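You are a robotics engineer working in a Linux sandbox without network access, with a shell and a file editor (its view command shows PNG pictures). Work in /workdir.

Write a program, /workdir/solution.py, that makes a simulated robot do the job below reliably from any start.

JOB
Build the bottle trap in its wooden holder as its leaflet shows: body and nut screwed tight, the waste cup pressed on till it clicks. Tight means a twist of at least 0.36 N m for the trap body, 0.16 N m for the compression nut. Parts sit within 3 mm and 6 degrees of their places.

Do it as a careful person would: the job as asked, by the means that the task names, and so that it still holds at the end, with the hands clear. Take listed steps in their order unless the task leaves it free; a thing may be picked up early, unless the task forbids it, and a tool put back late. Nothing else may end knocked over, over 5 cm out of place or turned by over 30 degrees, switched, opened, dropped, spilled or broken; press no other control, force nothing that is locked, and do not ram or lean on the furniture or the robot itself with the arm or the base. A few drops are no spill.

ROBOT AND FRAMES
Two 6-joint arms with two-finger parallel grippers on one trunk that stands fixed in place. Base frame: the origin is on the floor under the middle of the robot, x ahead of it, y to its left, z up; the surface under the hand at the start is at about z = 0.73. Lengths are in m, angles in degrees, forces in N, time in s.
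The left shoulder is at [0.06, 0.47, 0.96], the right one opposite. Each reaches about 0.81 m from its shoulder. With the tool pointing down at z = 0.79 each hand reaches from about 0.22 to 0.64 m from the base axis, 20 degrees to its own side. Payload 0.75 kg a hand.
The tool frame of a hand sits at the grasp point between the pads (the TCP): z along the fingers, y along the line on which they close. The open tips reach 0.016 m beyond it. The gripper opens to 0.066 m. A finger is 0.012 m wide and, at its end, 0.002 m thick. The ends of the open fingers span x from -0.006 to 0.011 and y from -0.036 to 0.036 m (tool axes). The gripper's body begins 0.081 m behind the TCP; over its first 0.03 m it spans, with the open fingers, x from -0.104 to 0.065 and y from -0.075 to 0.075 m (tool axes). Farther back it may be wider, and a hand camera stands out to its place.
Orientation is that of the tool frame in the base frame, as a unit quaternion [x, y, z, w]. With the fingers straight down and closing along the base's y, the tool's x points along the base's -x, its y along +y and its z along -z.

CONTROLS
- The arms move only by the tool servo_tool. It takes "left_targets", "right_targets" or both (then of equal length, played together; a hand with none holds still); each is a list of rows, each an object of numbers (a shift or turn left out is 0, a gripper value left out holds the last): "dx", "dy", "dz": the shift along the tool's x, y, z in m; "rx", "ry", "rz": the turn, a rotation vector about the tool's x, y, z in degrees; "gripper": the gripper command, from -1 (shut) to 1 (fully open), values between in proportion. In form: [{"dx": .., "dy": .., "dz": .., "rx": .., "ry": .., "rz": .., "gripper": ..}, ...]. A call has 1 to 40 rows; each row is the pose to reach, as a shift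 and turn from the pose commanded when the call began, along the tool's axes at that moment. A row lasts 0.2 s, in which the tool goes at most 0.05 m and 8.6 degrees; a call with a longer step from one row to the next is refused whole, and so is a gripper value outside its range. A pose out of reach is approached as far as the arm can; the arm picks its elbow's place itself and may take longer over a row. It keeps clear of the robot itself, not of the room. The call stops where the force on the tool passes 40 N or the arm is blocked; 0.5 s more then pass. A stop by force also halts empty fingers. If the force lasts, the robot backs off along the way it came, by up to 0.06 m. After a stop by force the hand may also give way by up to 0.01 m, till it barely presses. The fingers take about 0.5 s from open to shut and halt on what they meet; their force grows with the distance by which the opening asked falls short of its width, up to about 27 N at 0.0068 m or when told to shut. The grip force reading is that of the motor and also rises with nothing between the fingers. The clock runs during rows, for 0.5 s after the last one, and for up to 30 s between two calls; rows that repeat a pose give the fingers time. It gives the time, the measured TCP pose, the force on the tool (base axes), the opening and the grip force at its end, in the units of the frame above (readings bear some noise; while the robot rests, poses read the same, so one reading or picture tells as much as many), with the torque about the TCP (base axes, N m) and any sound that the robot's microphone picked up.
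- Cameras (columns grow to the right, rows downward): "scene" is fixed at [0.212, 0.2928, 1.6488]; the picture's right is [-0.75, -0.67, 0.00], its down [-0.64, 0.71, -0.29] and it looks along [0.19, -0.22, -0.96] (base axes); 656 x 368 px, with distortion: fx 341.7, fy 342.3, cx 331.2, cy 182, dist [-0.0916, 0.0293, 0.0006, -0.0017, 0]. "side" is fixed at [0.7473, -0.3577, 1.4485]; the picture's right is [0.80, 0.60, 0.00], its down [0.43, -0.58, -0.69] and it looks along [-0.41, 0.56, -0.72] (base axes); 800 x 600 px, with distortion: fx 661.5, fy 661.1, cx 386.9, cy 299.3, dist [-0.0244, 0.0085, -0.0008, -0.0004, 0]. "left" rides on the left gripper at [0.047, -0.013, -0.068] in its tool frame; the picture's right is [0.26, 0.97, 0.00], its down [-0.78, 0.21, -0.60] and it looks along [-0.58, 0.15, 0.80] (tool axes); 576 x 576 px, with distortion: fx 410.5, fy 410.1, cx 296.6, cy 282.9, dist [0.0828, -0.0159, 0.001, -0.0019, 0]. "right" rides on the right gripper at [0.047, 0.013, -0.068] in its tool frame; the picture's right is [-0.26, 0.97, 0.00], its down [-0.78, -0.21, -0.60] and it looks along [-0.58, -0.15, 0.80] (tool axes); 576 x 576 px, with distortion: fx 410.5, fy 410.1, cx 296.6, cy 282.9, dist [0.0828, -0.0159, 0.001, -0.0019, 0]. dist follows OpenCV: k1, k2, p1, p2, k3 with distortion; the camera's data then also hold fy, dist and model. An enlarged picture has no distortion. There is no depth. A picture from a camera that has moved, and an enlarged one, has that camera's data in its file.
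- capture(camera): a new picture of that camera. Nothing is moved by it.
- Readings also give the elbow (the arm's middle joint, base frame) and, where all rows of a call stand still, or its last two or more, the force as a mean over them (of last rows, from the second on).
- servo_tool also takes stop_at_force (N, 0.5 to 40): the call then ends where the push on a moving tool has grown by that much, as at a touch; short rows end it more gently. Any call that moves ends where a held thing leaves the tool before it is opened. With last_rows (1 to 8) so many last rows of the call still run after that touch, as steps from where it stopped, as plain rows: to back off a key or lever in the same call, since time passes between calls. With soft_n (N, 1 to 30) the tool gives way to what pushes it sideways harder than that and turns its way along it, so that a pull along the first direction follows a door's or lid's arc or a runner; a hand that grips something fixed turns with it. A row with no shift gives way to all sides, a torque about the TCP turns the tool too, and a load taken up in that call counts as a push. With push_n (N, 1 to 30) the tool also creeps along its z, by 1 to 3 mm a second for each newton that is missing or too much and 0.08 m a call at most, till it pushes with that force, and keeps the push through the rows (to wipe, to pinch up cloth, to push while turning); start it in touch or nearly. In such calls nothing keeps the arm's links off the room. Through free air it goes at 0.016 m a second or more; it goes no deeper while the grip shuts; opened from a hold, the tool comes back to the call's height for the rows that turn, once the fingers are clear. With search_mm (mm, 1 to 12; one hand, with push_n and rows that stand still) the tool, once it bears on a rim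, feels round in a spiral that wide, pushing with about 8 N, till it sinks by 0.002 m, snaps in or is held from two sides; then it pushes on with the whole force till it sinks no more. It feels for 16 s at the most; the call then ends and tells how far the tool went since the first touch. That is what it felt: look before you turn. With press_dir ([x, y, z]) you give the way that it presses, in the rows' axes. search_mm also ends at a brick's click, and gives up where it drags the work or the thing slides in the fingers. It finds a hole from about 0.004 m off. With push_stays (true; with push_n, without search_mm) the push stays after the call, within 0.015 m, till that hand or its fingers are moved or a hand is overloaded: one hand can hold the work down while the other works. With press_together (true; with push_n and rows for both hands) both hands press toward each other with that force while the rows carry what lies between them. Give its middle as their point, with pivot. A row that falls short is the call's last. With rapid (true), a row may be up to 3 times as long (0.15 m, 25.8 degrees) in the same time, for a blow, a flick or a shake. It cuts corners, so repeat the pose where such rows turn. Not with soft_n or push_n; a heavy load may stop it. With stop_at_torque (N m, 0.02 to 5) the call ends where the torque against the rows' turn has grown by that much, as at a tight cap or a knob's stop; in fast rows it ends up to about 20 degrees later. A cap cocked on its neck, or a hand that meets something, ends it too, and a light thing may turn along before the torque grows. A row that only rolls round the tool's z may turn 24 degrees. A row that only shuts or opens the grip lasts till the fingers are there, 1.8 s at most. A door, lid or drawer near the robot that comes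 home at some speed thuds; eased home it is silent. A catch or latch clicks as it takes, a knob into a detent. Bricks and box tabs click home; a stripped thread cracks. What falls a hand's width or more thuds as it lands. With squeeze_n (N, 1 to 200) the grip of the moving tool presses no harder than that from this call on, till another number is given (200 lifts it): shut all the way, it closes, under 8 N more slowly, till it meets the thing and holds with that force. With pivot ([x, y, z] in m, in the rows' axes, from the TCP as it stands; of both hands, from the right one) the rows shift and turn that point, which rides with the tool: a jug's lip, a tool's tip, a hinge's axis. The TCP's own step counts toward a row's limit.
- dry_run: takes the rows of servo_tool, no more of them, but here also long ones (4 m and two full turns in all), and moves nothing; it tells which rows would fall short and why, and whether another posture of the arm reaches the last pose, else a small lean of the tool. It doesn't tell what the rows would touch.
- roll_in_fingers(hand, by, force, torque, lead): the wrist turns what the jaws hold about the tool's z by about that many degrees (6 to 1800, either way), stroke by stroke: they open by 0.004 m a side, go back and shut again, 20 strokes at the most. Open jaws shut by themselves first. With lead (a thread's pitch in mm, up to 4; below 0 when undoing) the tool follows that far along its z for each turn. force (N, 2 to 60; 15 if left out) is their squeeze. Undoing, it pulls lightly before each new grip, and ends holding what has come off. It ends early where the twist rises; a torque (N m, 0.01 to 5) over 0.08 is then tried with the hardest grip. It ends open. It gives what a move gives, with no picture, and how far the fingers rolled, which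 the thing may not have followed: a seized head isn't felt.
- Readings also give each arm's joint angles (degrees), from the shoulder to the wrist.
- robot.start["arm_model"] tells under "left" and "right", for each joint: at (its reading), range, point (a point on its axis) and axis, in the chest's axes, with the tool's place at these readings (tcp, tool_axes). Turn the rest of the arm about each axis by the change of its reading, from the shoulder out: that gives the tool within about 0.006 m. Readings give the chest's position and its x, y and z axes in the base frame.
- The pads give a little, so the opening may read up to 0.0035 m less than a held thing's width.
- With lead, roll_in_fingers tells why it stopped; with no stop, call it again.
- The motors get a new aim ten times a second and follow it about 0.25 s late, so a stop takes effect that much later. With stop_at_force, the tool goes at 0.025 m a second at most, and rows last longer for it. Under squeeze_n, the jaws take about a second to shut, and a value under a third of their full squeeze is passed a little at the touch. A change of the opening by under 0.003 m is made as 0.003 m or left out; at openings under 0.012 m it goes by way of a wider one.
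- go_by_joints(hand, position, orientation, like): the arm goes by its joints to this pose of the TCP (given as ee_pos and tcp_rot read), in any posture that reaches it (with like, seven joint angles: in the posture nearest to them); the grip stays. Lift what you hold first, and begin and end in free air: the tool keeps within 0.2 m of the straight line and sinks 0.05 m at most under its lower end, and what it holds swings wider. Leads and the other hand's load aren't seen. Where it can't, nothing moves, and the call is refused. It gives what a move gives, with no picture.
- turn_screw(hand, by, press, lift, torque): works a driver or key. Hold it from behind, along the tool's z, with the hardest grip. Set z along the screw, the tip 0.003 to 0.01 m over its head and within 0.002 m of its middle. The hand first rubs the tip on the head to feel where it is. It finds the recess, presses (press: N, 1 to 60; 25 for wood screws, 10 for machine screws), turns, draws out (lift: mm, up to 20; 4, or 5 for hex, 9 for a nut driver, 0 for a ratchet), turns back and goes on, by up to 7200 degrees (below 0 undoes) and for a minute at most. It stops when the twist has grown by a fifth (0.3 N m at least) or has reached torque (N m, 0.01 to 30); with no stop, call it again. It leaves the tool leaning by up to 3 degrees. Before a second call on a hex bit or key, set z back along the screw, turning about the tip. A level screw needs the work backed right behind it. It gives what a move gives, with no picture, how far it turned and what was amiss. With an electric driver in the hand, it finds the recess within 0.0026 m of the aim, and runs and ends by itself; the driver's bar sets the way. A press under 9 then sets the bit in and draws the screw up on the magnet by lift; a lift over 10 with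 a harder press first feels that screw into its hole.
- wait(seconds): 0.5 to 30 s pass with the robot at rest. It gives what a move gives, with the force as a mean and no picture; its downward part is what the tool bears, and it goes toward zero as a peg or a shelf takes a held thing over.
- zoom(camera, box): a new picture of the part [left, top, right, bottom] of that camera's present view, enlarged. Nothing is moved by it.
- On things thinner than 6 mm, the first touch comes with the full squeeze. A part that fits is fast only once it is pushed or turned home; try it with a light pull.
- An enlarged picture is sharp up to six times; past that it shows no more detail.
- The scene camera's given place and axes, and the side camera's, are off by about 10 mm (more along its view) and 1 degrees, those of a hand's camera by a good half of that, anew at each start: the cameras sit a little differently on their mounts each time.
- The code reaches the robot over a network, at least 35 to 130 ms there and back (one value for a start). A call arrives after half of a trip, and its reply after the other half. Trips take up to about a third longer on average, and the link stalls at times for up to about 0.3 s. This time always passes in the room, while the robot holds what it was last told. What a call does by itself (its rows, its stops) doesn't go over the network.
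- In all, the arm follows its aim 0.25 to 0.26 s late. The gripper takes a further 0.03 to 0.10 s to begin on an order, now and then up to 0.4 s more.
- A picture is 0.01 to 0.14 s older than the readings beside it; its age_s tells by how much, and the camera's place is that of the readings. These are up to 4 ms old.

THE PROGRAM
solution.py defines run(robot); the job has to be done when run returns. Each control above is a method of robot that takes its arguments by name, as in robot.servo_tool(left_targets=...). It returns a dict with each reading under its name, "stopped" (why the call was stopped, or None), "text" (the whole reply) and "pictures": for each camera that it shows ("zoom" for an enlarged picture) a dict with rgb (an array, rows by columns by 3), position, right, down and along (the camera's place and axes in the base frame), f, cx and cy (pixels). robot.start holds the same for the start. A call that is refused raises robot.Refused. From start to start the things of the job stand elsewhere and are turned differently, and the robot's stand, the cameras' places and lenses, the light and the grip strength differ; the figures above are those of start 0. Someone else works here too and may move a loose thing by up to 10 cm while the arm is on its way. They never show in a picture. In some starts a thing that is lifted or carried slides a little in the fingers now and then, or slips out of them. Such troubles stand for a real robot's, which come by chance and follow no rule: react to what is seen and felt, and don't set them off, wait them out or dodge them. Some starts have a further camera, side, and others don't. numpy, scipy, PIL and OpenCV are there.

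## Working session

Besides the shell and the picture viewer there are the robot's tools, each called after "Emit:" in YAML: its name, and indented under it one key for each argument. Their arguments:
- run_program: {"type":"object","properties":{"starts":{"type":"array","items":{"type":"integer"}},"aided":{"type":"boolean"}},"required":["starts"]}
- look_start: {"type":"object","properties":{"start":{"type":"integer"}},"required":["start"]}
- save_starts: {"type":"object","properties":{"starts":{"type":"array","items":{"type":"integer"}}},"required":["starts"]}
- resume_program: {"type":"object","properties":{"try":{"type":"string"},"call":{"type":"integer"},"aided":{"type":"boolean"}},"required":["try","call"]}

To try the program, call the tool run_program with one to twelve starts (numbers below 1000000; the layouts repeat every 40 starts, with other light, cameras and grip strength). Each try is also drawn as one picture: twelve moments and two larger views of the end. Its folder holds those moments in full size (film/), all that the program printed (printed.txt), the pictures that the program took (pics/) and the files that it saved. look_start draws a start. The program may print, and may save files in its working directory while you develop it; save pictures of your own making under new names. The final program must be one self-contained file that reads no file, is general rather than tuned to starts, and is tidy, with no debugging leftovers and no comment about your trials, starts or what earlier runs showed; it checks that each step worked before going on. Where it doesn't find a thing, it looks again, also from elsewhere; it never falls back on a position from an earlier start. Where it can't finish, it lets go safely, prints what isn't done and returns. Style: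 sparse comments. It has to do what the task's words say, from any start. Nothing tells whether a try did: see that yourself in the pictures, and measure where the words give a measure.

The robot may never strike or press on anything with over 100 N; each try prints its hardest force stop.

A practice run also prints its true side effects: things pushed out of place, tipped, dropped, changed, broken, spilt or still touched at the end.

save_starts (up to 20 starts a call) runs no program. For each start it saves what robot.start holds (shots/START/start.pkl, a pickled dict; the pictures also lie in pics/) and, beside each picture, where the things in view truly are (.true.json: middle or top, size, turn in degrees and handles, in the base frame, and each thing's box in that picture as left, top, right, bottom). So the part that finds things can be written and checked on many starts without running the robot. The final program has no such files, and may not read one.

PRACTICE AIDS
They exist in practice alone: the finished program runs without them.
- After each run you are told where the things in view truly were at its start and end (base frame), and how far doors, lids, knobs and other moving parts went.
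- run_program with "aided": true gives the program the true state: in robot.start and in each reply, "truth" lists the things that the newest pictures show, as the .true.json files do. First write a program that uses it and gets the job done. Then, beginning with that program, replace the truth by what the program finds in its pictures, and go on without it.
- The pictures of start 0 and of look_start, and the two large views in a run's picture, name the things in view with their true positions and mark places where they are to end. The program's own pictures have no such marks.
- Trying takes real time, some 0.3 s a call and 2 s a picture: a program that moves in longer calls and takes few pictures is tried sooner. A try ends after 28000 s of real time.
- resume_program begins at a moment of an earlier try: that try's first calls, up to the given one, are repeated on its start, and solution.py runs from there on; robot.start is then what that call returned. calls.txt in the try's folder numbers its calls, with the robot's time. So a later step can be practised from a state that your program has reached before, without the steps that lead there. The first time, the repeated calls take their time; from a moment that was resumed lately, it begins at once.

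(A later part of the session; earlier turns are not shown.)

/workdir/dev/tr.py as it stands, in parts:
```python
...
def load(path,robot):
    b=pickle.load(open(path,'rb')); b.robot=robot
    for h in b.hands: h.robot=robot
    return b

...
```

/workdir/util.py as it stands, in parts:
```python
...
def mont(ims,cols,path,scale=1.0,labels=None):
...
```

```bash
cd /workdir && cat src/p6_job.py
```

```text
from p5_plan import *


# ---------------------------------------------------------------- handling

def spread_of(name, place, lean, turn=0.1):
    return [place * MM] * 3 + [lean * DEG] * 2 + [turn if name == 'body' else 1e-4]


def levelled(name, T):
    """Sets a part upright about its top if it leans too little for that to be measured well."""
    top = CORNERS[name][:, 2].max() * UP
    return T if lean_of(T) > 4 * DEG else shift(*apply(T, top)) @ spin(2, heading(T[:3, 0])) @ shift(*-top)


def yawed(name, T):
    """Guesses of a part's pose, for the body may have turned about its axis."""
    return [T @ spin(2, angle * DEG) for angle in ((0, 15, -15, 30, -30) if name == 'body' else (0,))]


def cocked(name, T):
    """Guesses for a part that hangs aslant on a rim, given its level pose there."""
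    rim = 0.8 * CORNERS[name][:, 1].max()
    return [T @ turn @ shift(rim) @ spin(1, -angle * DEG) @ shift(-rim - 1.5 * MM) @ inv(turn)
            for angle in (12, 27) for turn in TURNS[::4]]


class Handler(Planner):
    """Looks at parts, picks them up and puts them down."""

    def __init__(self, robot):
        super().__init__(robot)
        self.cleared = []
        self.hands = [Hand(robot, side) for side in ('left', 'right')]
        self.berths = {hand: hand.joints_for(shift(0.2, 0.66 * hand.sign, 1.05) @ pointing(55 * DEG * hand.sign, 0, 0))
                       for hand in self.hands}

    def go(self, hand, goal, grip=None):
        if goal is not self.berths[hand]:
            self.park(but=hand)
        hand.trim = np.zeros(6)
        hand.follow(self.route(hand, goal, max(hand.width, grip or 0)), grip)

    def parked(self, hand):
        return np.abs(hand.q - self.berths[hand]).max() < 5 * DEG

    def park(self, but=None):
        for hand, berth in self.berths.items():
            if hand is not but and not self.parked(hand):
                self.go(hand, berth)
                hand.sync()

    def calibrate(self, hand):
        """Learns an arm's errors from views of the holder in many postures."""
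        holder, shape, spread = self.things['holder'], SHAPES['holder'], [0.01] * 3 + [0.04] * 3
        middle, shots = apply(holder, 16 * MM * UP), []
        choice = self.vantages(hand, middle, (0.24, 0.3), (0, 53), 25, 80 * MM)
        q = choice[np.abs(choice - hand.q).sum(1).argmin()]
        tried = []
        while len(shots) < 9:
            if len(tried) > 15:
                raise Trouble('the %s camera does not find the holder' % hand.side)
            with suppress(Trouble):
                self.go(hand, q)
                hand.relax()
                view = hand.look(screens=self.around('holder', holder))
                found = fit([view], shape, search(view, shape, holder, spread, 0.02 if shots else 0.06).pose, spread)
                if found.score > 0.6:
                    shots.append((hand.q, view))
                    hand.sight(hand.q, view, found, holder)
                    hand.calibrate(loose=True)
            tried.append(q)
            if len(shots) > 2:
                choice = self.vantages(hand, middle, (0.16, 0.26), (0, 53), 65, 45 * MM)
            q = choice[np.min([norm((choice - old) * [2, 2, 1.5, 1, 1.5, 0.6], axis=1) for old in tried], 0).argmax()]
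        hand.sightings = []
        for q, view in shots:
            expected = view.camera @ inv(hand.tool_at(q) @ hand.camera) @ holder
            hand.sight(q, view, fit([view], shape, expected, spread, (5, 3)), holder)
        hand.find_mount([view for _, view in shots])
        hand.calibrate()

    def around(self, name, T):
        return [(SHAPES[other], place) for other, place in self.things.items()
                if other not in (name, 'leaflet') and norm(place[:3, 3] - T[:3, 3]) < 0.16]

    def see(self, hand, name, starts, spread, span, screens=None):
        """Fits a part in a new picture of a hand's camera, from the first of some guesses that matches well."""
        middles = np.array([apply(T, MIDDLE[name]) for T in starts])
        view = hand.look(middles.mean(0), RADIUS[name] + span + norm(np.ptp(middles, axis=0)) / 2,
                         self.around(name, starts[0]) if screens is None else screens)
        T, worth = identify(view, name, starts, spread, span)
        if worth < 0.46:
            raise Trouble('the %s is not where it was' % name)
        return T, view

    def check_load(self, hand):
        """Measures how a part sits in the fingers."""
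        name, place = hand.load
        hand.relax()
        pivots = [PADS @ spin(1, angle * DEG) @ inv(PADS) for angle in (0, 8, -8, 18, -18, 30, -30)]
        T, view = self.see(hand, name, [hand.tool @ pivot @ place for pivot in pivots], spread_of(name, 2, 3), 5 * MM, [])
        if name == 'bowl':
            view.screens.append((SHAPES[name][:1], T))
            turned = max((fit([view], SHAPES[name][1:], T @ spin(2, angle * DEG), [0.2 * MM] * 3 + [1e-3, 1e-3, 0.1],
                              (4, 3)) for angle in range(-30, 30, 6)), key=lambda found: found.score)
            T = T @ spin(2, heading((inv(T) @ turned.pose)[:3, 0]))
        hand.load = name, inv(hand.tool) @ T
        return view

    def spot(self, hand, name, span):
        """Finds a resting part from close by; a loose one that is gone is forgotten."""
        T, stacked = self.things[name], self.stacked(name)
        spread = loose_spread(T, 2 * MM)
        spread[3:5] = np.maximum(spread[3:5], 0.02)
        spread[5] = spread[5] if name == 'body' else 1e-4
        starts = yawed(name, T) if stacked else [shift(z=z * span) @ T for z in (0, 0.6, -0.6)]
        if not stacked:
            del self.things[name]
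        self.things[name] = levelled(name, self.see(hand, name, starts, spread, span)[0])
        return self.things[name]

    def watch(self, point, distances, slants, clear):
        """Brings a hand's camera to one place after another from which it sees a point, and yields that hand."""
        used = []
        for hand in 2 * sorted(self.hands, key=lambda hand: norm(hand.tool[:3, 3] - point)):
            choice = self.vantages(hand, point, distances, slants, 45, clear)
            eyes = (hand.tool_at(choice) @ hand.camera)[:, :3, 3]
            fresh = np.all([norm(eyes - eye, axis=1) > 0.07 for eye in used + [point]], 0)
            if fresh.any():
                k = np.where(fresh, norm((choice - hand.q) * [2, 2, 2, 1, 1, 0.5], axis=1), np.inf).argmin()
                used.append(eyes[k])
                self.go(hand, choice[k], OPEN)
                hand.relax()
                yield hand

    def inspect(self, name):
        """Measures where a part is on the stack, from another side if need be; one that isn't there is forgotten."""
        seat, T = SEATS[name], self.things[name]
        level = [shift(*self.seat(name, z)[:3, 3]) @ spin(2, heading(T[:3, 0]))
                 for z in np.linspace(seat.home, seat.mouth, int(seat.mouth - seat.home) // 4 + 2)]
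        starts = yawed(name, T) + level + cocked(name, level[-1])
        for hand in islice(self.watch(apply(T, MIDDLE[name]), (0.13, 0.17), (28, 53), 20 * MM), 3):
            with suppress(Trouble):
                self.things[name] = levelled(name, self.see(hand, name, starts, spread_of(name, 2, 4, 0.3), 3 * MM)[0])
                return
        del self.things[name]
        raise Trouble('the %s is not on the stack' % name)

    def locate(self, name):
        """Brings the places of the loose things up to date; the hands' cameras look for a part that is missing."""
        self.park()
        self.survey()
        if name not in self.things and SEATS[name].on in self.fixed:
            self.things[name] = self.seat(name, SEATS[name].rest)
            with suppress(Trouble):
                self.inspect(name)
        for aside, x in product((0, 0.17, -0.17, 0.34, -0.34), (0.36, 0.58)):
            if name not in self.things:
                with suppress(Trouble):
                    point = np.array([x, self.things['holder'][1, 3] + aside, TABLE])
                    for hand in islice(self.watch(point, (0.3, 0.36), (0, 35), 70 * MM), 1):
                        self.take_in([hand.look(screens=self.screens())], [name])
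        if name not in self.things:
            raise Trouble('the %s is nowhere to be seen' % name)

    def take(self, name, hand, hold, grasp):
        """Closes the fingers on a part where it rests."""
        self.go(hand, hand.joints_for(backed(self.things[name] @ grasp)), OPEN)
        for distance, span in ((15 * MM, 12 * MM), (10 * MM, 3 * MM)):
            hand.relax()
            T = self.spot(hand, name, span) @ grasp
            hand.line(backed(T, distance), grip=hold.opening)
        hand.settle(backed(T, 10 * MM), within=1.2 * MM)
        hand.line(backed(T, 3 * MM), 4 * MM)
        hand.lower(shift(z=0.8 * MM) @ T)
        hand.settle(T, within=1.3 * MM, slack=2 * MM, tries=3)
        hand.grip(0)
        if abs(hand.width - hold.width + 1.2 * MM) > min(4 * MM, hold.width / 2):
            raise Trouble('the fingers missed the %s' % name)

    def pick(self, name, hand, hold, grasp):
        self.take(name, hand, hold, grasp)
        way = self.things[name][:3, 2] if self.stacked(name) else UP
        hand.load = name, inv(hand.tool) @ self.things.pop(name)
        hand.line(shift(*BACK * way) @ hand.tool, 8 * MM)
        self.check_load(hand)

    def release(self, hand):
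        if hand.load:
            self.things[hand.load[0]], hand.load = hand.tool @ hand.load[1], None
        hand.grip(min(hand.width + 14 * MM, OPEN))
        hand.line(backed(hand.tool), 8 * MM)

    def set_down(self, hand):
        name, place = hand.load
        if name != 'body':
            place = place @ spin(2, heading(inv(place)[:3, 1]) - np.pi / 2)
        T = self.station(hand, name, inv(place), min(hand.width + 14 * MM, OPEN)) @ inv(place)
        self.go(hand, hand.joints_for(shift(z=25 * MM) @ T))
        hand.line(shift(z=6 * MM) @ T, 6 * MM)
        hand.lower(T)
        self.release(hand)

    def move_aside(self, name):
        """Sets a part down in a better place, or else the nearest one that can be taken."""
        loose = [part for part in PARTS if part in self.things and part not in self.fixed]
        for part in sorted(loose, key=lambda part: norm(self.things[part][:3, 3] - self.things[name][:3, 3]))[:3]:
            cost, hand, hold, grasp = self.any_grasp(part)
            if cost < np.inf:
                self.pick(part, hand, hold, grasp)
                return self.set_down(hand)
        raise Trouble('no hand can take the %s' % name)

    def let_go(self):
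        """Frees the hands after a step that failed."""
        for hand in self.hands:
            if hand.load:
                hand.grip(0)
                if hand.width < 1.2 * MM:
                    hand.load = None
                else:
                    with suppress(Trouble):
                        hand.line(shift(z=20 * MM) @ hand.tool, 8 * MM)
                        self.check_load(hand)
                    self.set_down(hand)
            elif not self.parked(hand):
                with suppress(Trouble):
                    self.release(hand)


# --------------------------------------------------------------------- job

class Builder(Handler):
    """Builds the trap part by part."""

    def prepare(self):
        for hand, berth in self.berths.items():
            hand.follow(hand.paced(np.linspace(hand.q, berth)))
        self.survey()
        for hand in self.hands:
            self.calibrate(hand)

    def carry(self, name):
        """Takes a part from where it rests and sets it on the stack."""
        for relay in range(5):
            crowding = [part for part in PARTS[PARTS.index(name) + 1:]
                        if part in self.things and part not in self.cleared and self.in_the_way(part)]
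            cost, hand, hold, grasp = self.direct_grasp(name)
            if cost < 14 + 10 * relay and not crowding:
                self.pick(name, hand, hold, grasp)
                self.insert(hand)
                self.release(hand)
                return self.inspect(name)
            self.move_aside((crowding or [name])[0])
            self.cleared += crowding[:1]
            self.locate(name)
        raise Trouble('no hand can bring the %s to its seat' % name)

    def insert(self, hand):
        name, place = hand.load
        seat = SEATS[name]
        turns = TURNS[::6] if name == 'bowl' else TURNS
        cost = self.seat_costs(hand, name, turns @ inv(place))
        if cost.min() == np.inf:
            raise Trouble('the %s sits badly in the fingers' % name)

        def tool(height):
            T = self.seat(name, height) @ turns[cost.argmin()] @ inv(hand.load[1])
            return T, apply(hand.load[1], 21 * MM * UP * (name == 'nut'))

        self.go(hand, hand.joints_for(tool(seat.mouth + 25)[0]))
        for _ in range(4):
            self.check_load(hand)
            hand.line(tool(seat.mouth + 7)[0], 6 * MM)
            hand.settle(*tool(seat.mouth + 6))
            if self.hover(hand, tool, seat) if name in SEALS else self.feel_in(hand, tool, seat):
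                return
            hand.line(tool(seat.mouth + 15)[0], 6 * MM)
        raise Trouble('the %s does not go in' % name)

    def feel_in(self, hand, tool, seat):
        if hand.lower(*tool(seat.mouth - 4), patience=9, feel=0.6 * MM) > 1.5 * MM:
            return False
        hand.lower(*tool(min(seat.rest + 5, seat.mouth - 4)), step=5 * MM, patience=6, feel=0.6 * MM)
        return hand.lower(*tool(seat.rest + 0.5)) < 2.5 * MM

    def hover(self, hand, tool, seat):
        """Centres a seal just over its neck, by pictures that show both, so that it can drop on."""
        for attempt in range(6):
            view = self.check_load(hand)
            neck = self.things[seat.on]
            view.screens += [(SHAPES[hand.load[0]], hand.tool @ hand.load[1])] + self.around(seat.on, neck)
            found = fit([view], SHAPES[seat.on], neck, spread_of(seat.on, 0.8, 0.3))
            if found.score > 0.5:
                self.things[seat.on] = levelled(seat.on, found.pose)
            miss = hand.miss(*tool(seat.mouth))
            if miss[2] < 3 * MM and norm(miss[:2]) < (0.55 + 0.07 * attempt) * MM:
                return True
            hand.settle(*tool(seat.mouth + 1.8), within=0.45 * MM, slack=1.5 * MM, tries=4)
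        return False

    def seating(self, name):
        """A part's height on the thing that it goes onto and how far it is off the axis (mm), and its tilt (degrees)."""
        T = inv(self.things[SEATS[name].on]) @ self.things[name]
        return T[2, 3] / MM, norm(apply(T, MIDDLE[name] * UP)[:2]) / MM, lean_of(T) / DEG

    def started(self, name):
        """Whether a part has entered its seat."""
        seat, (height, aside, tilt) = SEATS[name], self.seating(name)
        if name in SEALS:
            highest = height + SHAPES[name][0].outline[0, 0] / MM * np.sin(tilt * DEG)
            return aside < 4 if highest < seat.mouth - 1.5 else aside < 2 and tilt < 11
        return height < seat.rest + 3.5 and aside < 5 and tilt < 8

    def home(self, name):
        height, aside, tilt = self.seating(name)
        return abs(height - SEATS[name].home) < 2.3 and aside < 4 and tilt < (13 if name in SEALS else 5)

    def screw(self, name, hold, travel, step, torque, allowed=True):
        """Turns a part clockwise, stroke by stroke, till it resists with a torque. Returns the torque reached."""
        hand, grasp, angle = self.stroke(name, hold, min(27, round(travel / (10 * DEG))), allowed)
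        self.take(name, hand, hold, grasp)
        T, centre = self.things[name] @ grasp, self.things[name][:3, 3]
        while True:
            gone, reached = hand.wind(shift(z=-0.5 * MM) @ T, centre, angle, step, torque)
            self.things[name], travel = screwed(self.things[name], centre, gone), travel - gone
            if reached > torque or travel < 25 * DEG:
                self.release(hand)
                return reached
            hand.grip(hold.opening)
            T = shift(z=-LEAD * gone / (2 * np.pi)) @ T
            hand.follow(hand.joints_for(screwed(T, centre, np.r_[np.arange(gone, 0, -7 * DEG), 0])))
            hand.settle(T, within=MM, tries=4)
            hand.grip(0)

    def tighten(self, name):
        """Runs a part down its thread, then draws it up in small steps, the body by its wide barrel."""
        first, last, aim, enough = (NECK, BARREL, 0.58, 0.48) if name == 'body' else (KNURL, KNURL, 0.38, 0.3)
        reached = self.screw(name, first, 1100 * DEG, 15 * DEG, 0.25)
        self.inspect(name)
        if reached < 0.25 or not self.home(name):
            raise Trouble('the %s does not run down its thread' % name)
        beside_outlet = np.abs(last.poses[..., 0, 1]) < 0.4
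        if self.screw(name, last, 30 * DEG, 2.5 * DEG, aim, beside_outlet | (name == 'nut')) < enough:
            raise Trouble('the %s is not tight' % name)

    def reach_onto(self, name, hold, askew=0, but=()):
        """Sets the fingertips just over a part of the stack. askew: a cost for each way to turn them."""
        T = shift(*apply(self.things[name], hold.height * UP) - hold.height * UP)
        cost, hand, _, grasp = self.best_grasp(name, T, hold, [askew + (hold.pitches[:, None] / (20 * DEG)) ** 2] * 2, but)
        if cost == np.inf:
            raise Trouble('no hand reaches the %s' % name)
        T = T @ grasp
        self.go(hand, hand.joints_for(shift(z=25 * MM) @ T), hold.width)
        hand.line(shift(z=5 * MM) @ T, 6 * MM)
        hand.settle(shift(z=4 * MM) @ T)
        return hand, T

    def slide_down(self, name):
        """Pushes a seal down its neck with a fingertip on either side, one of them where it is highest."""
        seat, hold = SEATS[name], STRADDLES[name]
        askew = 40 * np.abs(hold.poses[..., :2, 0] @ self.things[name][:2, 2])
        hand, T = self.reach_onto(seat.on, hold, askew, [name])
        depth = hold.height - (seat.home + 2) * MM - CORNERS[name][:, 2].max()
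        if hand.lower(shift(z=-6 * MM) @ T, patience=6, feel=0.8 * MM) < 2 * MM:
            hand.lower(shift(z=-depth) @ T, step=4 * MM)
        hand.grip(hand.width + 6 * MM)
        hand.line(shift(z=25 * MM) @ T, 8 * MM)

    def clicked(self):
        return any(word in hand.sounds for hand in self.hands for word in ('snap', 'click'))

    def press_home(self, name):
        """Presses on the hub of the cup, harder and harder, till it clicks."""
        if self.clicked():
            return
        hand, T = self.reach_onto(name, POKE)
        hand.lower(shift(z=-12 * MM) @ T, step=5 * MM)
        hand.lower(shift(z=-20 * MM) @ T, patience=2)
        for force in range(3, 30, 2):
            if hand.bear_down(T, force) > 33 or self.clicked():
                break
        hand.relax()
        hand.line(shift(z=25 * MM) @ T, 8 * MM)
        if not self.clicked():
            raise Trouble('the %s has not clicked' % name)

    def fit_part(self, name):
        if self.stacked(name):
            self.inspect(name)
        else:
            self.locate(name)
        if not self.started(name):
            self.carry(name)
            if not self.started(name):
                raise Trouble('the %s has missed its seat' % name)
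        finish = {'body': self.tighten, 'nut': self.tighten, 'cup': self.press_home}.get(name)
        if finish or (name in SEALS and not self.home(name)):
            (finish or self.slide_down)(name)
            self.inspect(name)
        if not self.home(name):
            raise Trouble('the %s is not home' % name)
        self.fixed.append(name)
        for hand in self.hands:
            hand.sounds = ''

    def persist(self, tries, step, *args):
        """Tries a step till it works, freeing the hands after each failure."""
        for attempt in range(tries):
            try:
                if attempt:
                    self.let_go()
                step(*args)
                return True
            except (Trouble, self.robot.Refused) as trouble:
                print('Trouble:', trouble)
        return False


def run(robot):
    job = Builder(robot)
    if job.persist(3, job.prepare) and all(job.persist(8, job.fit_part, name) for name in PARTS):
        print('The trap is built.')
    else:
        print('Not fitted:', ', '.join(name for name in PARTS if name not in job.fixed))
    job.persist(2, job.let_go)
    job.persist(2, job.park)
```

```bash
cd /workdir && cat dev/tr.py dev/ed.py R.sh L.sh m.py t31.py; ls dev
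```

```text
"""Development tracing: logs and annotated pictures."""
import sys,time,pickle,inspect as _i; sys.path[:0]=['/workdir/dev','/workdir/src','/workdir']
import numpy as np, cv2
np.set_printoptions(precision=1,suppress=True,linewidth=170)
LOG=[None]; CNT=[0]; T0=time.process_time()
def log(*a):
    if LOG[0] is None: LOG[0]=open('log.txt','w')
    print(*a,file=LOG[0],flush=True)
def install(M):
    MM,DEG,inv=M.MM,M.DEG,M.inv
    def f6(T): d=M.untwist(T); return np.r_[d[:3]*1e3,d[3:]/DEG]
    def draw(v,shape,T,tag):
        k=1.25; im=cv2.resize(v.rgb[...,::-1],None,fx=k,fy=k,interpolation=cv2.INTER_CUBIC)
        for x,y in (v.pixels(v.outline(shape,T)[0])+0.5)*k-0.5: cv2.circle(im,(int(x*16),int(y*16)),14,(0,255,0),-1,cv2.LINE_AA,4)
        CNT[0]+=1; cv2.imwrite('d%03d_%s.jpg'%(CNT[0],tag.replace(' ','_')),im); return CNT[0]
    depth=[0]
    def wrap(cls,name,after=None,before=None):
        if not hasattr(cls,name): return
        f=getattr(cls,name)
        def g(s,*a,**k):
            if before: before(s,*a,**k)
            try: r=f(s,*a,**k)
            except M.Trouble as e:
                if not getattr(e,'told',0): log('   !! %s: %s'%(name,e)); e.told=1
                raise
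            if after: after(r,s,*a,**k)
            return r
        setattr(cls,name,g)
    fits=[]; fit0=M.fit
    def fit(views,shape,T,spread,reaches=(12,5,3),prior=None):
        r=fit0(views,shape,T,spread,reaches,prior); fits.append((views[0],shape,r)); del fits[:-900]; return r
    for m in list(sys.modules.values()):
        if getattr(m,'fit',None) is fit0: m.fit=fit
    B=M.Builder; see0=B.see
    def keep(v,name,caller,starts,a,T):
        names={id(sh):n for n,sh in M.SHAPES.items()}
        pickle.dump(dict(jpg=cv2.imencode('.jpg',v.rgb,[cv2.IMWRITE_JPEG_QUALITY,97])[1],camera=v.camera,f=v.f,centre=v.centre,backdrop=v.backdrop,screens=[(names.get(id(sh),sh),P) for sh,P in v.screens],name=name,caller=caller,starts=starts,args=a[:2],T=T,n=CNT[0]+1),open('sees.pkl','ab'))
    fit1=fit
    def hover_fit(views,shape,T,*a,**k):
        r=fit1(views,shape,T,*a,**k)
        if sys._getframe(1).f_code.co_name=='hover': log('   neck d',f6(inv(T)@r.pose),'top',M.apply(r.pose,[0,0,shape[0].top])*1e3,'%.2f %d'%(r.score,r.count),'#%d'%draw(views[0],shape,r.pose,'neck'))
        return r
    M.fit=hover_fit
    def see(s,hand,name,starts,*a,**k):
        fits.clear(); caller=sys._getframe(1).f_code.co_name
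        try: r=see0(s,hand,name,starts,*a,**k)
        except M.Trouble as e:
            v,sh,f=max(fits,key=lambda x:x[2].score); keep(v,name,caller,starts,a,None); log('  see FAIL',caller,name,'%.2f %d'%(f.score,f.count),'#%d'%draw(v,sh,f.pose,'fail_'+name)); raise
        f=[x[2] for x in fits if x[2].pose is r[0]]; f=f[0] if f else fits[-1][2]
        keep(r[1],name,caller,starts,a,r[0])
        log('  see',caller,name,'d',f6(inv(starts[0])@r[0]),'at',r[0][:3,3]*1e3,'lean %.1f'%(M.lean_of(r[0])/DEG),'%.2f %d sh %.2f'%(f.score,f.count,f.share),'#%d'%draw(r[1],M.SHAPES[name],r[0],caller+'_'+name),'tone %.2f %.2f'%tuple(M.tone_of(r[1],name,r[0]))); return r
    B.see=see
    now=lambda s:'t=%.0f c=%d'%(max(h.reply['time_s'] for h in s.hands),getattr(s.robot,'calls',0))
    def desc(T): return 'lean %.0f'%(180-M.lean_of(T)/DEG)
    wrap(B,'check_load',after=lambda r,s,h,*a,**k:log('   load w %.1f'%(h.width*1e3),h.load[1][:3,3]*1e3,'yaw %.1f'%(M.heading((h.tool@h.load[1])[:3,0])/DEG)))
    wrap(B,'insert',before=lambda s,h:log('insert',h.load[0],now(s)))
    wrap(B,'set_down',before=lambda s,h:log('set down',h.load[0],now(s)))
    wrap(B,'inspect',after=lambda r,s,n,*a,**k:log('  inspect',n,np.array(s.seating(n)),now(s)))
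    wrap(B,'fit_part',after=lambda r,s,n:ck(n,s))
    wrap(B,'prepare',after=lambda r,s:ck('cal',s))
    wrap(B,'let_go',before=lambda s:(ck('trouble%d'%s.robot.calls,s),log('let go',[h.load and h.load[0] for h in s.hands])))
    wrap(B,'take_in',after=lambda r,s,v,names:len(names)==1 and log('  scout',r,now(s)))
    wrap(M.Hand,'bear_down',after=lambda r,h,T,f:log('    bear',f,'%.1f'%r,h.miss(T,M.TIPS)*1e3))
    wrap(B,'stroke',after=lambda r,s,n,*a,**k:log('  stroke',n,r[0].side,'%.0f'%(r[2]/DEG)))
    wrap(B,'survey',after=lambda r,s:log('survey missing',set(M.PARTS)-set(r)-set(s.fixed),now(s)))
    def cal(r,s,h):
        res=np.array([f6(inv(p)@h.tool_at(q)@h.camera@inv(sn)@p) for q,sn,p,w in h.sightings])
        log('calibrated',h.side,'rms',np.round(np.sqrt((res**2).mean(0))*10),'/10 off',h.error[:6]/DEG,'stand',h.error[9:12]*1e3,'%.1f'%(h.error[14]/DEG),'cam',h.error[15:18]*1e3,now(s))
    wrap(B,'calibrate',after=cal)
    wrap(B,'take',before=lambda s,n,h,hold,g:log('take',n,h.side,'w %.0f'%(hold.width*1e3),desc(s.things[n]@g),h.joints_for(s.things[n]@g)/DEG,now(s)))
    H=M.Hand; steps=[]
    def steer(r,h,T,p,*a,**k): steps.append(apply_(h,p))
    apply_=lambda h,p:M.apply(h.tool,p)
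    wrap(H,'steer',after=steer)
    def path(kind):
        def f(r,h,T,point=M.PADS[:3,3],*a,**k):
            log('   ',kind,' '.join('(%.1f %.1f %.1f)'%tuple((x-M.apply(T,point))*1e3) for x in (steps or [apply_(h,point)]))); steps.clear()
        return f
    wrap(H,'settle',after=path('settle')); wrap(H,'lower',after=path('lower'))
    tw=[]
    def twist(r,h): tw.append('%.2f'%r)
    wrap(H,'twist',after=twist)
    def wind(r,h,*a,**k): log('    wind',np.array(r[0]/DEG),'torques',' '.join(tw),'w %.1f'%(h.width*1e3),'F',np.array(h.reply[h.side+'_wrist_force'])); tw.clear()
    wrap(H,'wind',after=wind)
    wrap(H,'grip',after=lambda r,h,w,*a,**k:log('    grip %.1f -> %.1f %.0fN'%(w*1e3,h.width*1e3,h.reply[h.side+'_gripper_force'])))
    known=('arm_model','stopped','text','time_s','pictures','truth','chest position','chest axes')
    def read(r,h,reply):
        extra={k:v for k,v in reply.items() if k not in known and not k.startswith(('stops so','stopped in')) and not k.startswith(('left_','right_')) and 'joints allow' not in k}
        if extra or reply['stopped']: log('    reply',reply['stopped'],extra)
    wrap(M.Arm,'read',after=read)
    send0=M.Arm.send
    def send(h,aims,grip=None):
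        q0,a0=h.q.copy(),h.aim.copy(); f=sys._getframe(1); names=[]
        while f and len(names)<4:
            if f.f_code.co_name!='g': names.append(f.f_code.co_name)
            f=f.f_back
        send0(h,aims,grip)
        pickle.dump(dict(side=h.side,q0=q0,a0=a0,aims=np.array(aims),q=h.q.copy(),trim=np.array(h.trim),load=h.load and h.load[0],w=h.width,by=names,F=h.reply[h.side+'_wrist_force'],Tq=h.reply[h.side+'_torque']),open('moves.pkl','ab'))
    M.Arm.send=send
class Counted:
    def __init__(s,r): s.r=r; s.calls=0
    def __getattr__(s,k):
        f=getattr(s.r,k)
        if k in('start','Refused'): return f
        def g(**a): s.calls+=1; return f(**a)
        return g
def ck(name,b):
    r=b.robot; b.robot=None
    for h in b.hands: h.robot=None
    pickle.dump(b,open(name+'.pkl','wb')); b.robot=r
    for h in b.hands: h.robot=r
    log('checkpoint',name,'call',r.calls)
def load(path,robot):
    b=pickle.load(open(path,'rb')); b.robot=robot
    for h in b.hands: h.robot=robot
    return b

NAMES={'trap bowl':'bowl','trap body':'body','inlet tube':'tube','compression nut':'nut','waste cup':'cup','basket strainer':'strainer'}
def truth(b,*names):
    r=b.robot.capture(camera='scene')
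    for t in r.get('truth',[]):
        if NAMES.get(t['name'],t['name']) in names: log('   TRUE',t['name'],t['centre'],'yaw',t['yaw'],'tilt',t['tilt'],t['foot_top_z'])
def sub(f,a,b,n=1):
    s=open(f).read(); assert s.count(a)>=1,(f,a); assert n!=1 or s.count(a)==1,(f,a,s.count(a)); open(f,'w').write(s.replace(a,b))
def cut(f,a,b,new):
    s=open(f).read(); i=s.index(a); j=s.index(b,i) if b else len(s); open(f,'w').write(s[:i]+new+s[j:])
P0,P1,P2,P3,P4,P5,P6=['/workdir/src/p%d_%s.py'%x for x in enumerate('geo vision arm hand survey plan job'.split())]
#!/bin/bash
# R.sh RUN CKPT COUNT TRIES : writes a resuming solution.py and tells the call
c=$(grep "^checkpoint $2 call" runs/$1/log.txt | tail -1 | awk '{print $NF}')
t=0; [[ "$2" == trouble* ]] && t=1
sed "s#CKPT#$1/$2#; s/CALL/$c/; s/TROUBLE/$t/; s/COUNT/${3:-8}/; s/TRIES/${4:-4}/" dev/res.py > solution.py; echo call $c
#!/bin/bash
# short view of a run's log
for d in runs/$1*; do echo "== $d"; grep -v "^    \|^  see [sci]\|^   load\|^checkpoint\|^survey missing set()\|^  stroke\|^insert\|^calibrated" $d/log.txt | cut -c1-${2:-150}; done
import sys,glob,cv2
from util import mont
S=int(sys.argv[1]); ims=[];lab=[]
for a in sys.argv[2:]:
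    run,ns=a.split(':')
    for n in eval('[%s]'%ns):
        f=glob.glob('runs/%s/d%03d_*.jpg'%(run.replace('_','_start'),n))[0]
        im=cv2.imread(f); k=S/max(im.shape[:2]); ims.append(cv2.resize(im,None,fx=k,fy=k,interpolation=cv2.INTER_AREA)); lab.append(f.split('/')[-1][:-4])
mont(ims,min(len(ims),1400//S),'v/a.png',labels=lab)
import sys,re,glob,numpy as np
for d in sorted(glob.glob('runs/%s*/log.txt'%sys.argv[1])):
    o=[];hov={}
    for l in open(d):
        m=re.match(r'  see (check_load|spot) ([a-z ]+) d \[(.*?)\].* (0\.\d\d) \d+ sh (\S+) #(\d+)',l)
        if m:
            x=np.array(m[3].split(),float)
            if np.abs(x[:3]).max()>(2.5 if m[1]=='check_load' else 5) or np.abs(x[3:5]).max()>4 or float(m[4])<0.62: o.append('%s %s #%s %s %s'%(m[1][:5],m[2],m[6],x.round(0).astype(int).tolist(),m[4]))
            last=m[2]
        if 'neck d' in l: hov[last]=hov.get(last,0)+1
        if '!!' in l or 'FAIL' in l or 'reply' in l or 'set down' in l: o.append(l.strip()[:90])
    print(d.split('/')[1],hov); print('   '+'\n   '.join(o))
__pycache__
base.py
bundle.py
dbg.py
dims.py
ed.py
ex.py
full.py
mos.py
plot.py
res.py
sees.py
tr.py
vis0.py
```

View /workdir/start0/pics/000_side.png

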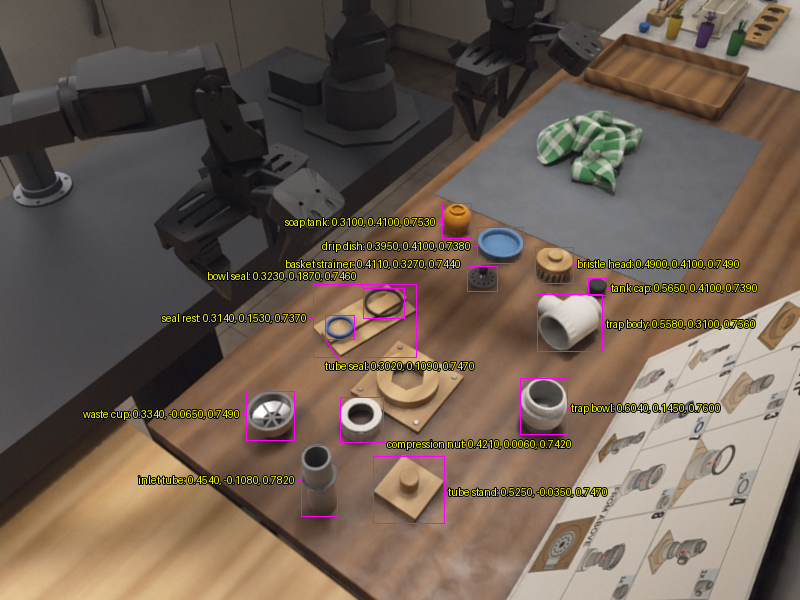

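```bash
cd /workdir && ls shots v | head -80; cat dev/res.py; cat util.py; ls runs | tail -20; ls runs/059_start10 | head -30
```

```text
shots:
0
1
10
11
12
13
14
15
16
17
18
19
2
3
4
5
6
7
8
9

v:
D.pkl
L0.pkl
Ts.pkl
Ts2.pkl
a.png
b.png
c.png
ck_a.pkl
ck_b.pkl
ck_c.pkl
ck_d.pkl
ck_e.pkl
ck_f.pkl
ck_g.pkl
ck_h.pkl
ck_i.pkl
ck_j.pkl
ck_k.pkl
d.png
dry.pkl
fric.pkl
moves_all.pkl
o1.txt
o2.txt
sc0.png
sc12.png
sc18.png
sc6.png
summ.txt
things0.pkl
things1.pkl
things2.pkl
things3.pkl
things4.pkl
things5.pkl
things6.pkl
things7.pkl
things8.pkl
things9.pkl
vox.npy
import sys; sys.path[:0]=['/workdir/dev','/workdir/src']
import tr, p6_job as M
def run(robot):
    tr.install(M); robot=tr.Counted(robot); robot.calls=CALL
    job=tr.load('/workdir/runs/CKPT.pkl',robot)
    if TROUBLE: job.persist(2,job.let_go)
    for name in [n for n in M.PARTS if n not in job.fixed][:COUNT]:
        if not job.persist(TRIES,job.fit_part,name): print('failed',name); break
import json,glob,os,pickle,numpy as np,cv2
def mont(ims,cols,path,scale=1.0,labels=None):
    ims=[cv2.resize(i,None,fx=scale,fy=scale,interpolation=cv2.INTER_AREA if scale<1 else cv2.INTER_CUBIC) if scale!=1 else i.copy() for i in ims]
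    ims=[cv2.cvtColor(i,cv2.COLOR_GRAY2BGR) if i.ndim==2 else i for i in ims]
    h=max(i.shape[0] for i in ims); w=max(i.shape[1] for i in ims)
    rows=(len(ims)+cols-1)//cols
    o=np.zeros((rows*h,cols*w,3),np.uint8)
    for j,im in enumerate(ims):
        if labels is not None: cv2.putText(im,str(labels[j]),(4,18),0,0.6,(0,255,255),2)
        o[(j//cols)*h:(j//cols)*h+im.shape[0],(j%cols)*w:(j%cols)*w+im.shape[1]]=im
    cv2.imwrite(path,o)
def start(s): return pickle.load(open(f'shots/{s}/start.pkl','rb'))
def truth(s):
    th={}
    for f in glob.glob(f'shots/{s}/pics/*.true.json'):
        for t in json.load(open(f))['things']: th[t['name']]=t
    return th
def bgr(p): return cv2.cvtColor(p['rgb'],cv2.COLOR_RGB2BGR)
def plots(series,cols,path,W=420,H=300):
    """series: list of (title,[(x,y,colour,line)])"""
    ims=[]
    for title,ss in series:
        im=np.full((H,W,3),255,'u1'); X=np.concatenate([s[0] for s in ss]); Y=np.concatenate([s[1] for s in ss])
        x0,x1,y0,y1=X.min(),X.max()+1e-9,Y.min(),Y.max()+1e-9
        f=lambda x,y:(int(45+(x-x0)/(x1-x0)*(W-55)),int(H-20-(y-y0)/(y1-y0)*(H-45)))
        for lo,hi,ax in((x0,x1,0),(y0,y1,1)):
            st=10**np.floor(np.log10((hi-lo)/3)); st*=5 if (hi-lo)/st>16 else 2 if (hi-lo)/st>8 else 1
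            for t in np.arange(np.ceil(lo/st),hi/st)*st:
                a,b=(f(t,y0),f(t,y1)) if ax==0 else (f(x0,t),f(x1,t)); cv2.line(im,a,b,(225,225,225))
                cv2.putText(im,'%g'%round(t,6),(a[0]-10,H-5) if ax==0 else (2,a[1]+4),0,.38,(0,0,0))
        for s in ss:
            P=[f(x,y) for x,y in zip(s[0],s[1])]; c=s[2] if len(s)>2 else (200,0,0)
            for p in P: cv2.circle(im,p,2,c,-1)
            if len(s)>3: cv2.polylines(im,[np.array(P)],False,c)
        cv2.putText(im,title,(50,15),0,.5,(0,0,0)); ims.append(im)
    mont(ims,cols,path)
051_start6
051_start7
051_start8
052_start12
053_start12
054_start12
055_start12
056_start3
056_start6
056_start7
056_start8
057_start1
058_start1
059_start10
059_start11
059_start13
059_start14
059_start5
059_start9
060_start10
body.pkl
bowl seal.pkl
bowl.pkl
cal.pkl
calls.txt
cup.pkl
d001_spot_bowl.jpg
d002_spot_bowl.jpg
d003_check_load_bowl.jpg
d004_check_load_bowl.jpg
d005_inspect_bowl.jpg
d006_spot_bowl_seal.jpg
d007_spot_bowl_seal.jpg
d008_check_load_bowl_seal.jpg
d009_check_load_bowl_seal.jpg
d010_check_load_bowl_seal.jpg
d011_neck.jpg
d012_check_load_bowl_seal.jpg
d013_neck.jpg
d014_check_load_bowl_seal.jpg
d015_neck.jpg
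d016_check_load_bowl_seal.jpg
d017_neck.jpg
d018_check_load_bowl_seal.jpg
d019_neck.jpg
d020_inspect_bowl_seal.jpg
d021_spot_body.jpg
d022_spot_body.jpg
d023_check_load_body.jpg
d024_check_load_body.jpg
```

```bash
cd /workdir && cat rect.py; ls pics | head; ls runs | head -12; ls runs/001*/pics | head -40
```

```text
import cv2, numpy as np
for i in range(1,11):
    im=cv2.imread(f'runs/001_start0/pics/{i:03d}_zoom.png'); print(i,im.shape)
ims=[cv2.imread(f'runs/001_start0/pics/{i:03d}_zoom.png') for i in (1,2,3,4)]
h=max(i.shape[0] for i in ims); w=max(i.shape[1] for i in ims)
o=np.zeros((2*h,2*w,3),np.uint8)
for k,im in enumerate(ims): o[(k//2)*h:(k//2)*h+im.shape[0],(k%2)*w:(k%2)*w+im.shape[1]]=im
cv2.imwrite('v/a.png',o)
001_start0
003_start0
004_start0
005_start0
007_start0
007_start1
007_start2
008_start0
009_start0
010_start0
011_start0
012_start0
000_left.json
000_left.png
000_right.json
000_right.png
000_scene.json
000_scene.png
000_side.json
000_side.png
001_zoom.json
001_zoom.png
002_zoom.json
002_zoom.png
003_zoom.json
003_zoom.png
004_zoom.json
004_zoom.png
005_zoom.json
005_zoom.png
006_zoom.json
006_zoom.png
007_zoom.json
007_zoom.png
008_zoom.json
008_zoom.png
009_zoom.json
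009_zoom.png
010_zoom.json
010_zoom.png
```

```bash
cd /workdir && python - <<'E'
import cv2,glob
from util import mont
ims=[cv2.imread(f) for f in sorted(glob.glob('runs/001_start0/pics/0*_zoom.png'))]
print([i.shape for i in ims])
ims=[cv2.resize(i,None,fx=460/i.shape[1],fy=460/i.shape[1],interpolation=cv2.INTER_AREA) for i in ims]
mont(ims,3,'v/a.png',labels=range(1,11))
E
```

```text
[(373, 656, 3), (373, 656, 3), (373, 656, 3), (373, 656, 3), (373, 656, 3), (602, 800, 3), (602, 800, 3), (602, 800, 3), (576, 576, 3), (576, 576, 3)]
```

View /workdir/v/a.png

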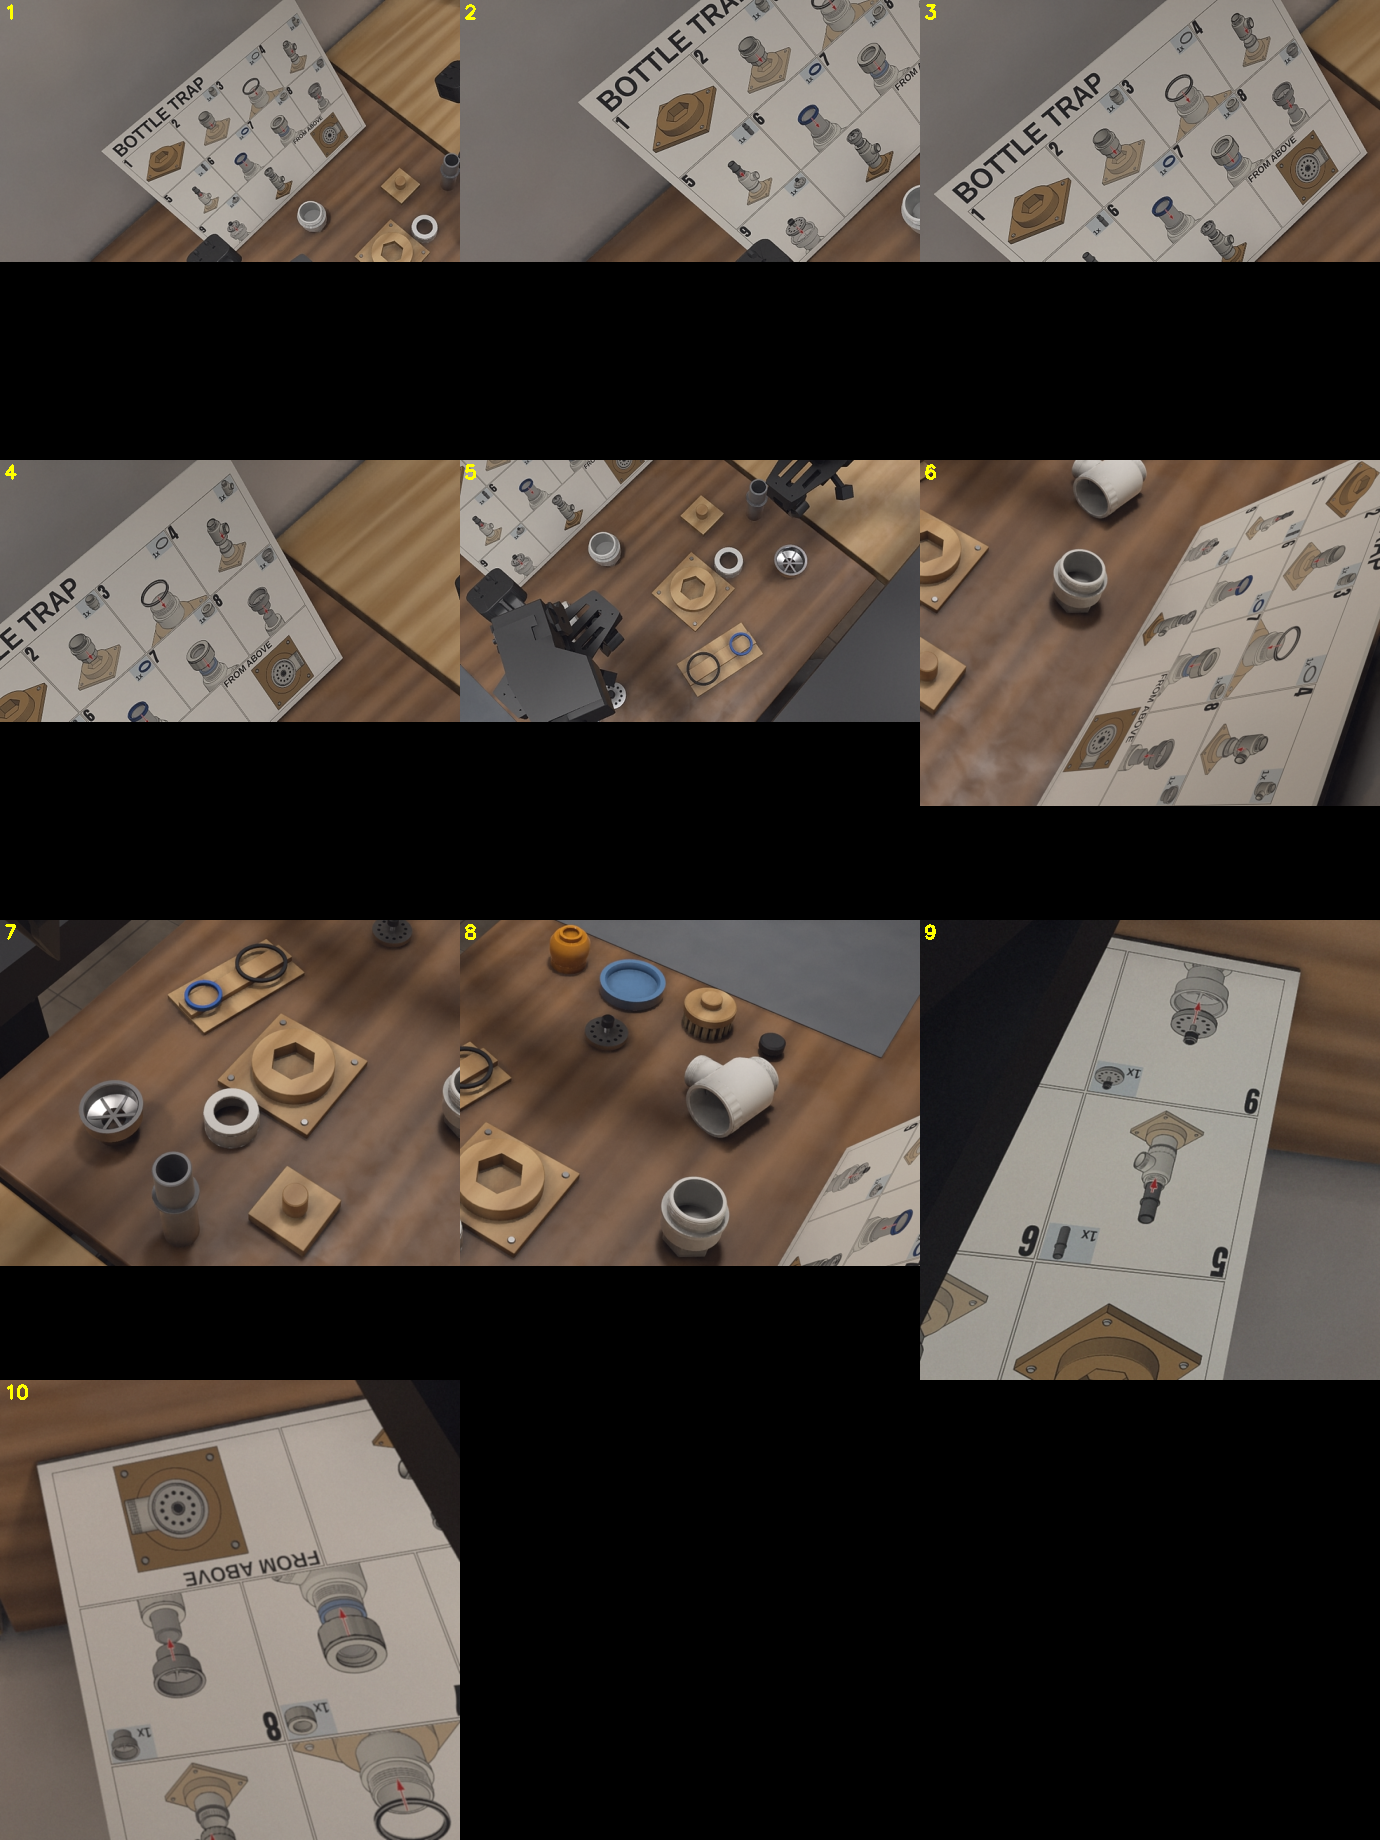

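```bash
cd /workdir && ls runs/059_start10 | grep -v "^d[0-9]"; cat runs/059_start10/printed.txt | head -40; python - <<'E'
import json
t=json.load(open('shots/0/pics/000_scene.true.json'))
print(t.keys())
for x in t['things']: print(x)
E
for d in runs/056_* runs/058_* runs/059_*; do echo $d; grep -n "load w.*yaw\|inspect body\|wind" $d/log.txt | awk '/inspect body/{print last; print} {last=$0}' | head -0; done
```

```text
body.pkl
bowl seal.pkl
bowl.pkl
cal.pkl
calls.txt
cup.pkl
film
film.png
log.txt
moves.pkl
nut.pkl
pics
printed.txt
sees.pkl
solution.py
strainer.pkl
trouble619.pkl
trouble805.pkl
tube seal.pkl
tube.pkl
Trouble: the nut does not run down its thread
The trap is built.
dict_keys(['time_s', 'things'])
{'name': 'trap bowl', 'centre': [0.604, 0.145, 0.76], 'size': [0.058, 0.058, 0.06], 'yaw': -52.0, 'tilt': 0, 'foot_top_z': [0.73, 0.79], 'box': [253, 136, 275, 159]}
{'name': 'bowl seal', 'centre': [0.323, 0.187, 0.746], 'size': [0.059, 0.059, 0.004], 'yaw': -105.0, 'tilt': 0, 'foot_top_z': [0.744, 0.748], 'box': [317, 215, 340, 237]}
{'name': 'inlet tube', 'centre': [0.454, -0.108, 0.782], 'size': [0.04, 0.04, 0.105], 'yaw': 43.0, 'tilt': 0, 'foot_top_z': [0.73, 0.835], 'box': [356, 101, 371, 129]}
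{'name': 'tube seal', 'centre': [0.302, 0.109, 0.747], 'size': [0.041, 0.041, 0.006], 'yaw': -105.0, 'tilt': 0, 'foot_top_z': [0.744, 0.75], 'box': [346, 202, 361, 218]}
{'name': 'basket strainer', 'centre': [0.411, 0.327, 0.744], 'size': [0.047, 0.047, 0.029], 'yaw': 158.0, 'tilt': 0, 'foot_top_z': [0.73, 0.759], 'box': [265, 235, 278, 252]}
{'name': 'trap body', 'centre': [0.558, 0.31, 0.756], 'size': [0.081, 0.058, 0.08], 'yaw': 165.0, 'tilt': 90, 'foot_top_z': [0.72, 0.793], 'box': [236, 181, 247, 209]}
{'name': 'compression nut', 'centre': [0.421, 0.006, 0.742], 'size': [0.054, 0.054, 0.024], 'yaw': 73.0, 'tilt': 0, 'foot_top_z': [0.73, 0.754], 'box': [336, 146, 355, 166]}
{'name': 'waste cup', 'centre': [0.334, -0.065, 0.749], 'size': [0.06, 0.06, 0.039], 'yaw': 102.0, 'tilt': 0, 'foot_top_z': [0.73, 0.769], 'box': [376, 145, 397, 166]}
{'name': 'soap tank', 'centre': [0.31, 0.41, 0.753], 'size': [0.047, 0.047, 0.046], 'yaw': -90.0, 'tilt': 0, 'foot_top_z': [0.73, 0.776], 'box': [264, 284, 283, 304]}
{'name': 'drip dish', 'centre': [0.395, 0.41, 0.738], 'size': [0.074, 0.074, 0.016], 'yaw': -90.0, 'tilt': 0, 'foot_top_z': [0.73, 0.746], 'box': [254, 260, 266, 281]}
{'name': 'bristle head', 'centre': [0.49, 0.41, 0.749], 'size': [0.056, 0.056, 0.039], 'yaw': -90.0, 'tilt': 0, 'foot_top_z': [0.73, 0.769]}
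{'name': 'tube stand', 'centre': [0.525, -0.035, 0.747], 'size': [0.06, 0.06, 0.034], 'yaw': -90.0, 'tilt': 0, 'foot_top_z': [0.73, 0.764], 'box': [314, 112, 343, 139]}
{'name': 'tank cap', 'centre': [0.565, 0.41, 0.739], 'size': [0.027, 0.027, 0.018], 'yaw': -90.0, 'tilt': 0, 'foot_top_z': [0.73, 0.748]}
{'name': 'seal rest', 'centre': [0.314, 0.153, 0.737], 'size': [0.07, 0.14, 0.014], 'yaw': -15.0, 'tilt': 0, 'foot_top_z': [0.73, 0.744], 'box': [311, 196, 368, 245]}
runs/056_start3
runs/056_start6
runs/056_start7
runs/056_start8
runs/058_start1
runs/059_start10
runs/059_start11
runs/059_start13
runs/059_start14
runs/059_start5
runs/059_start9
```

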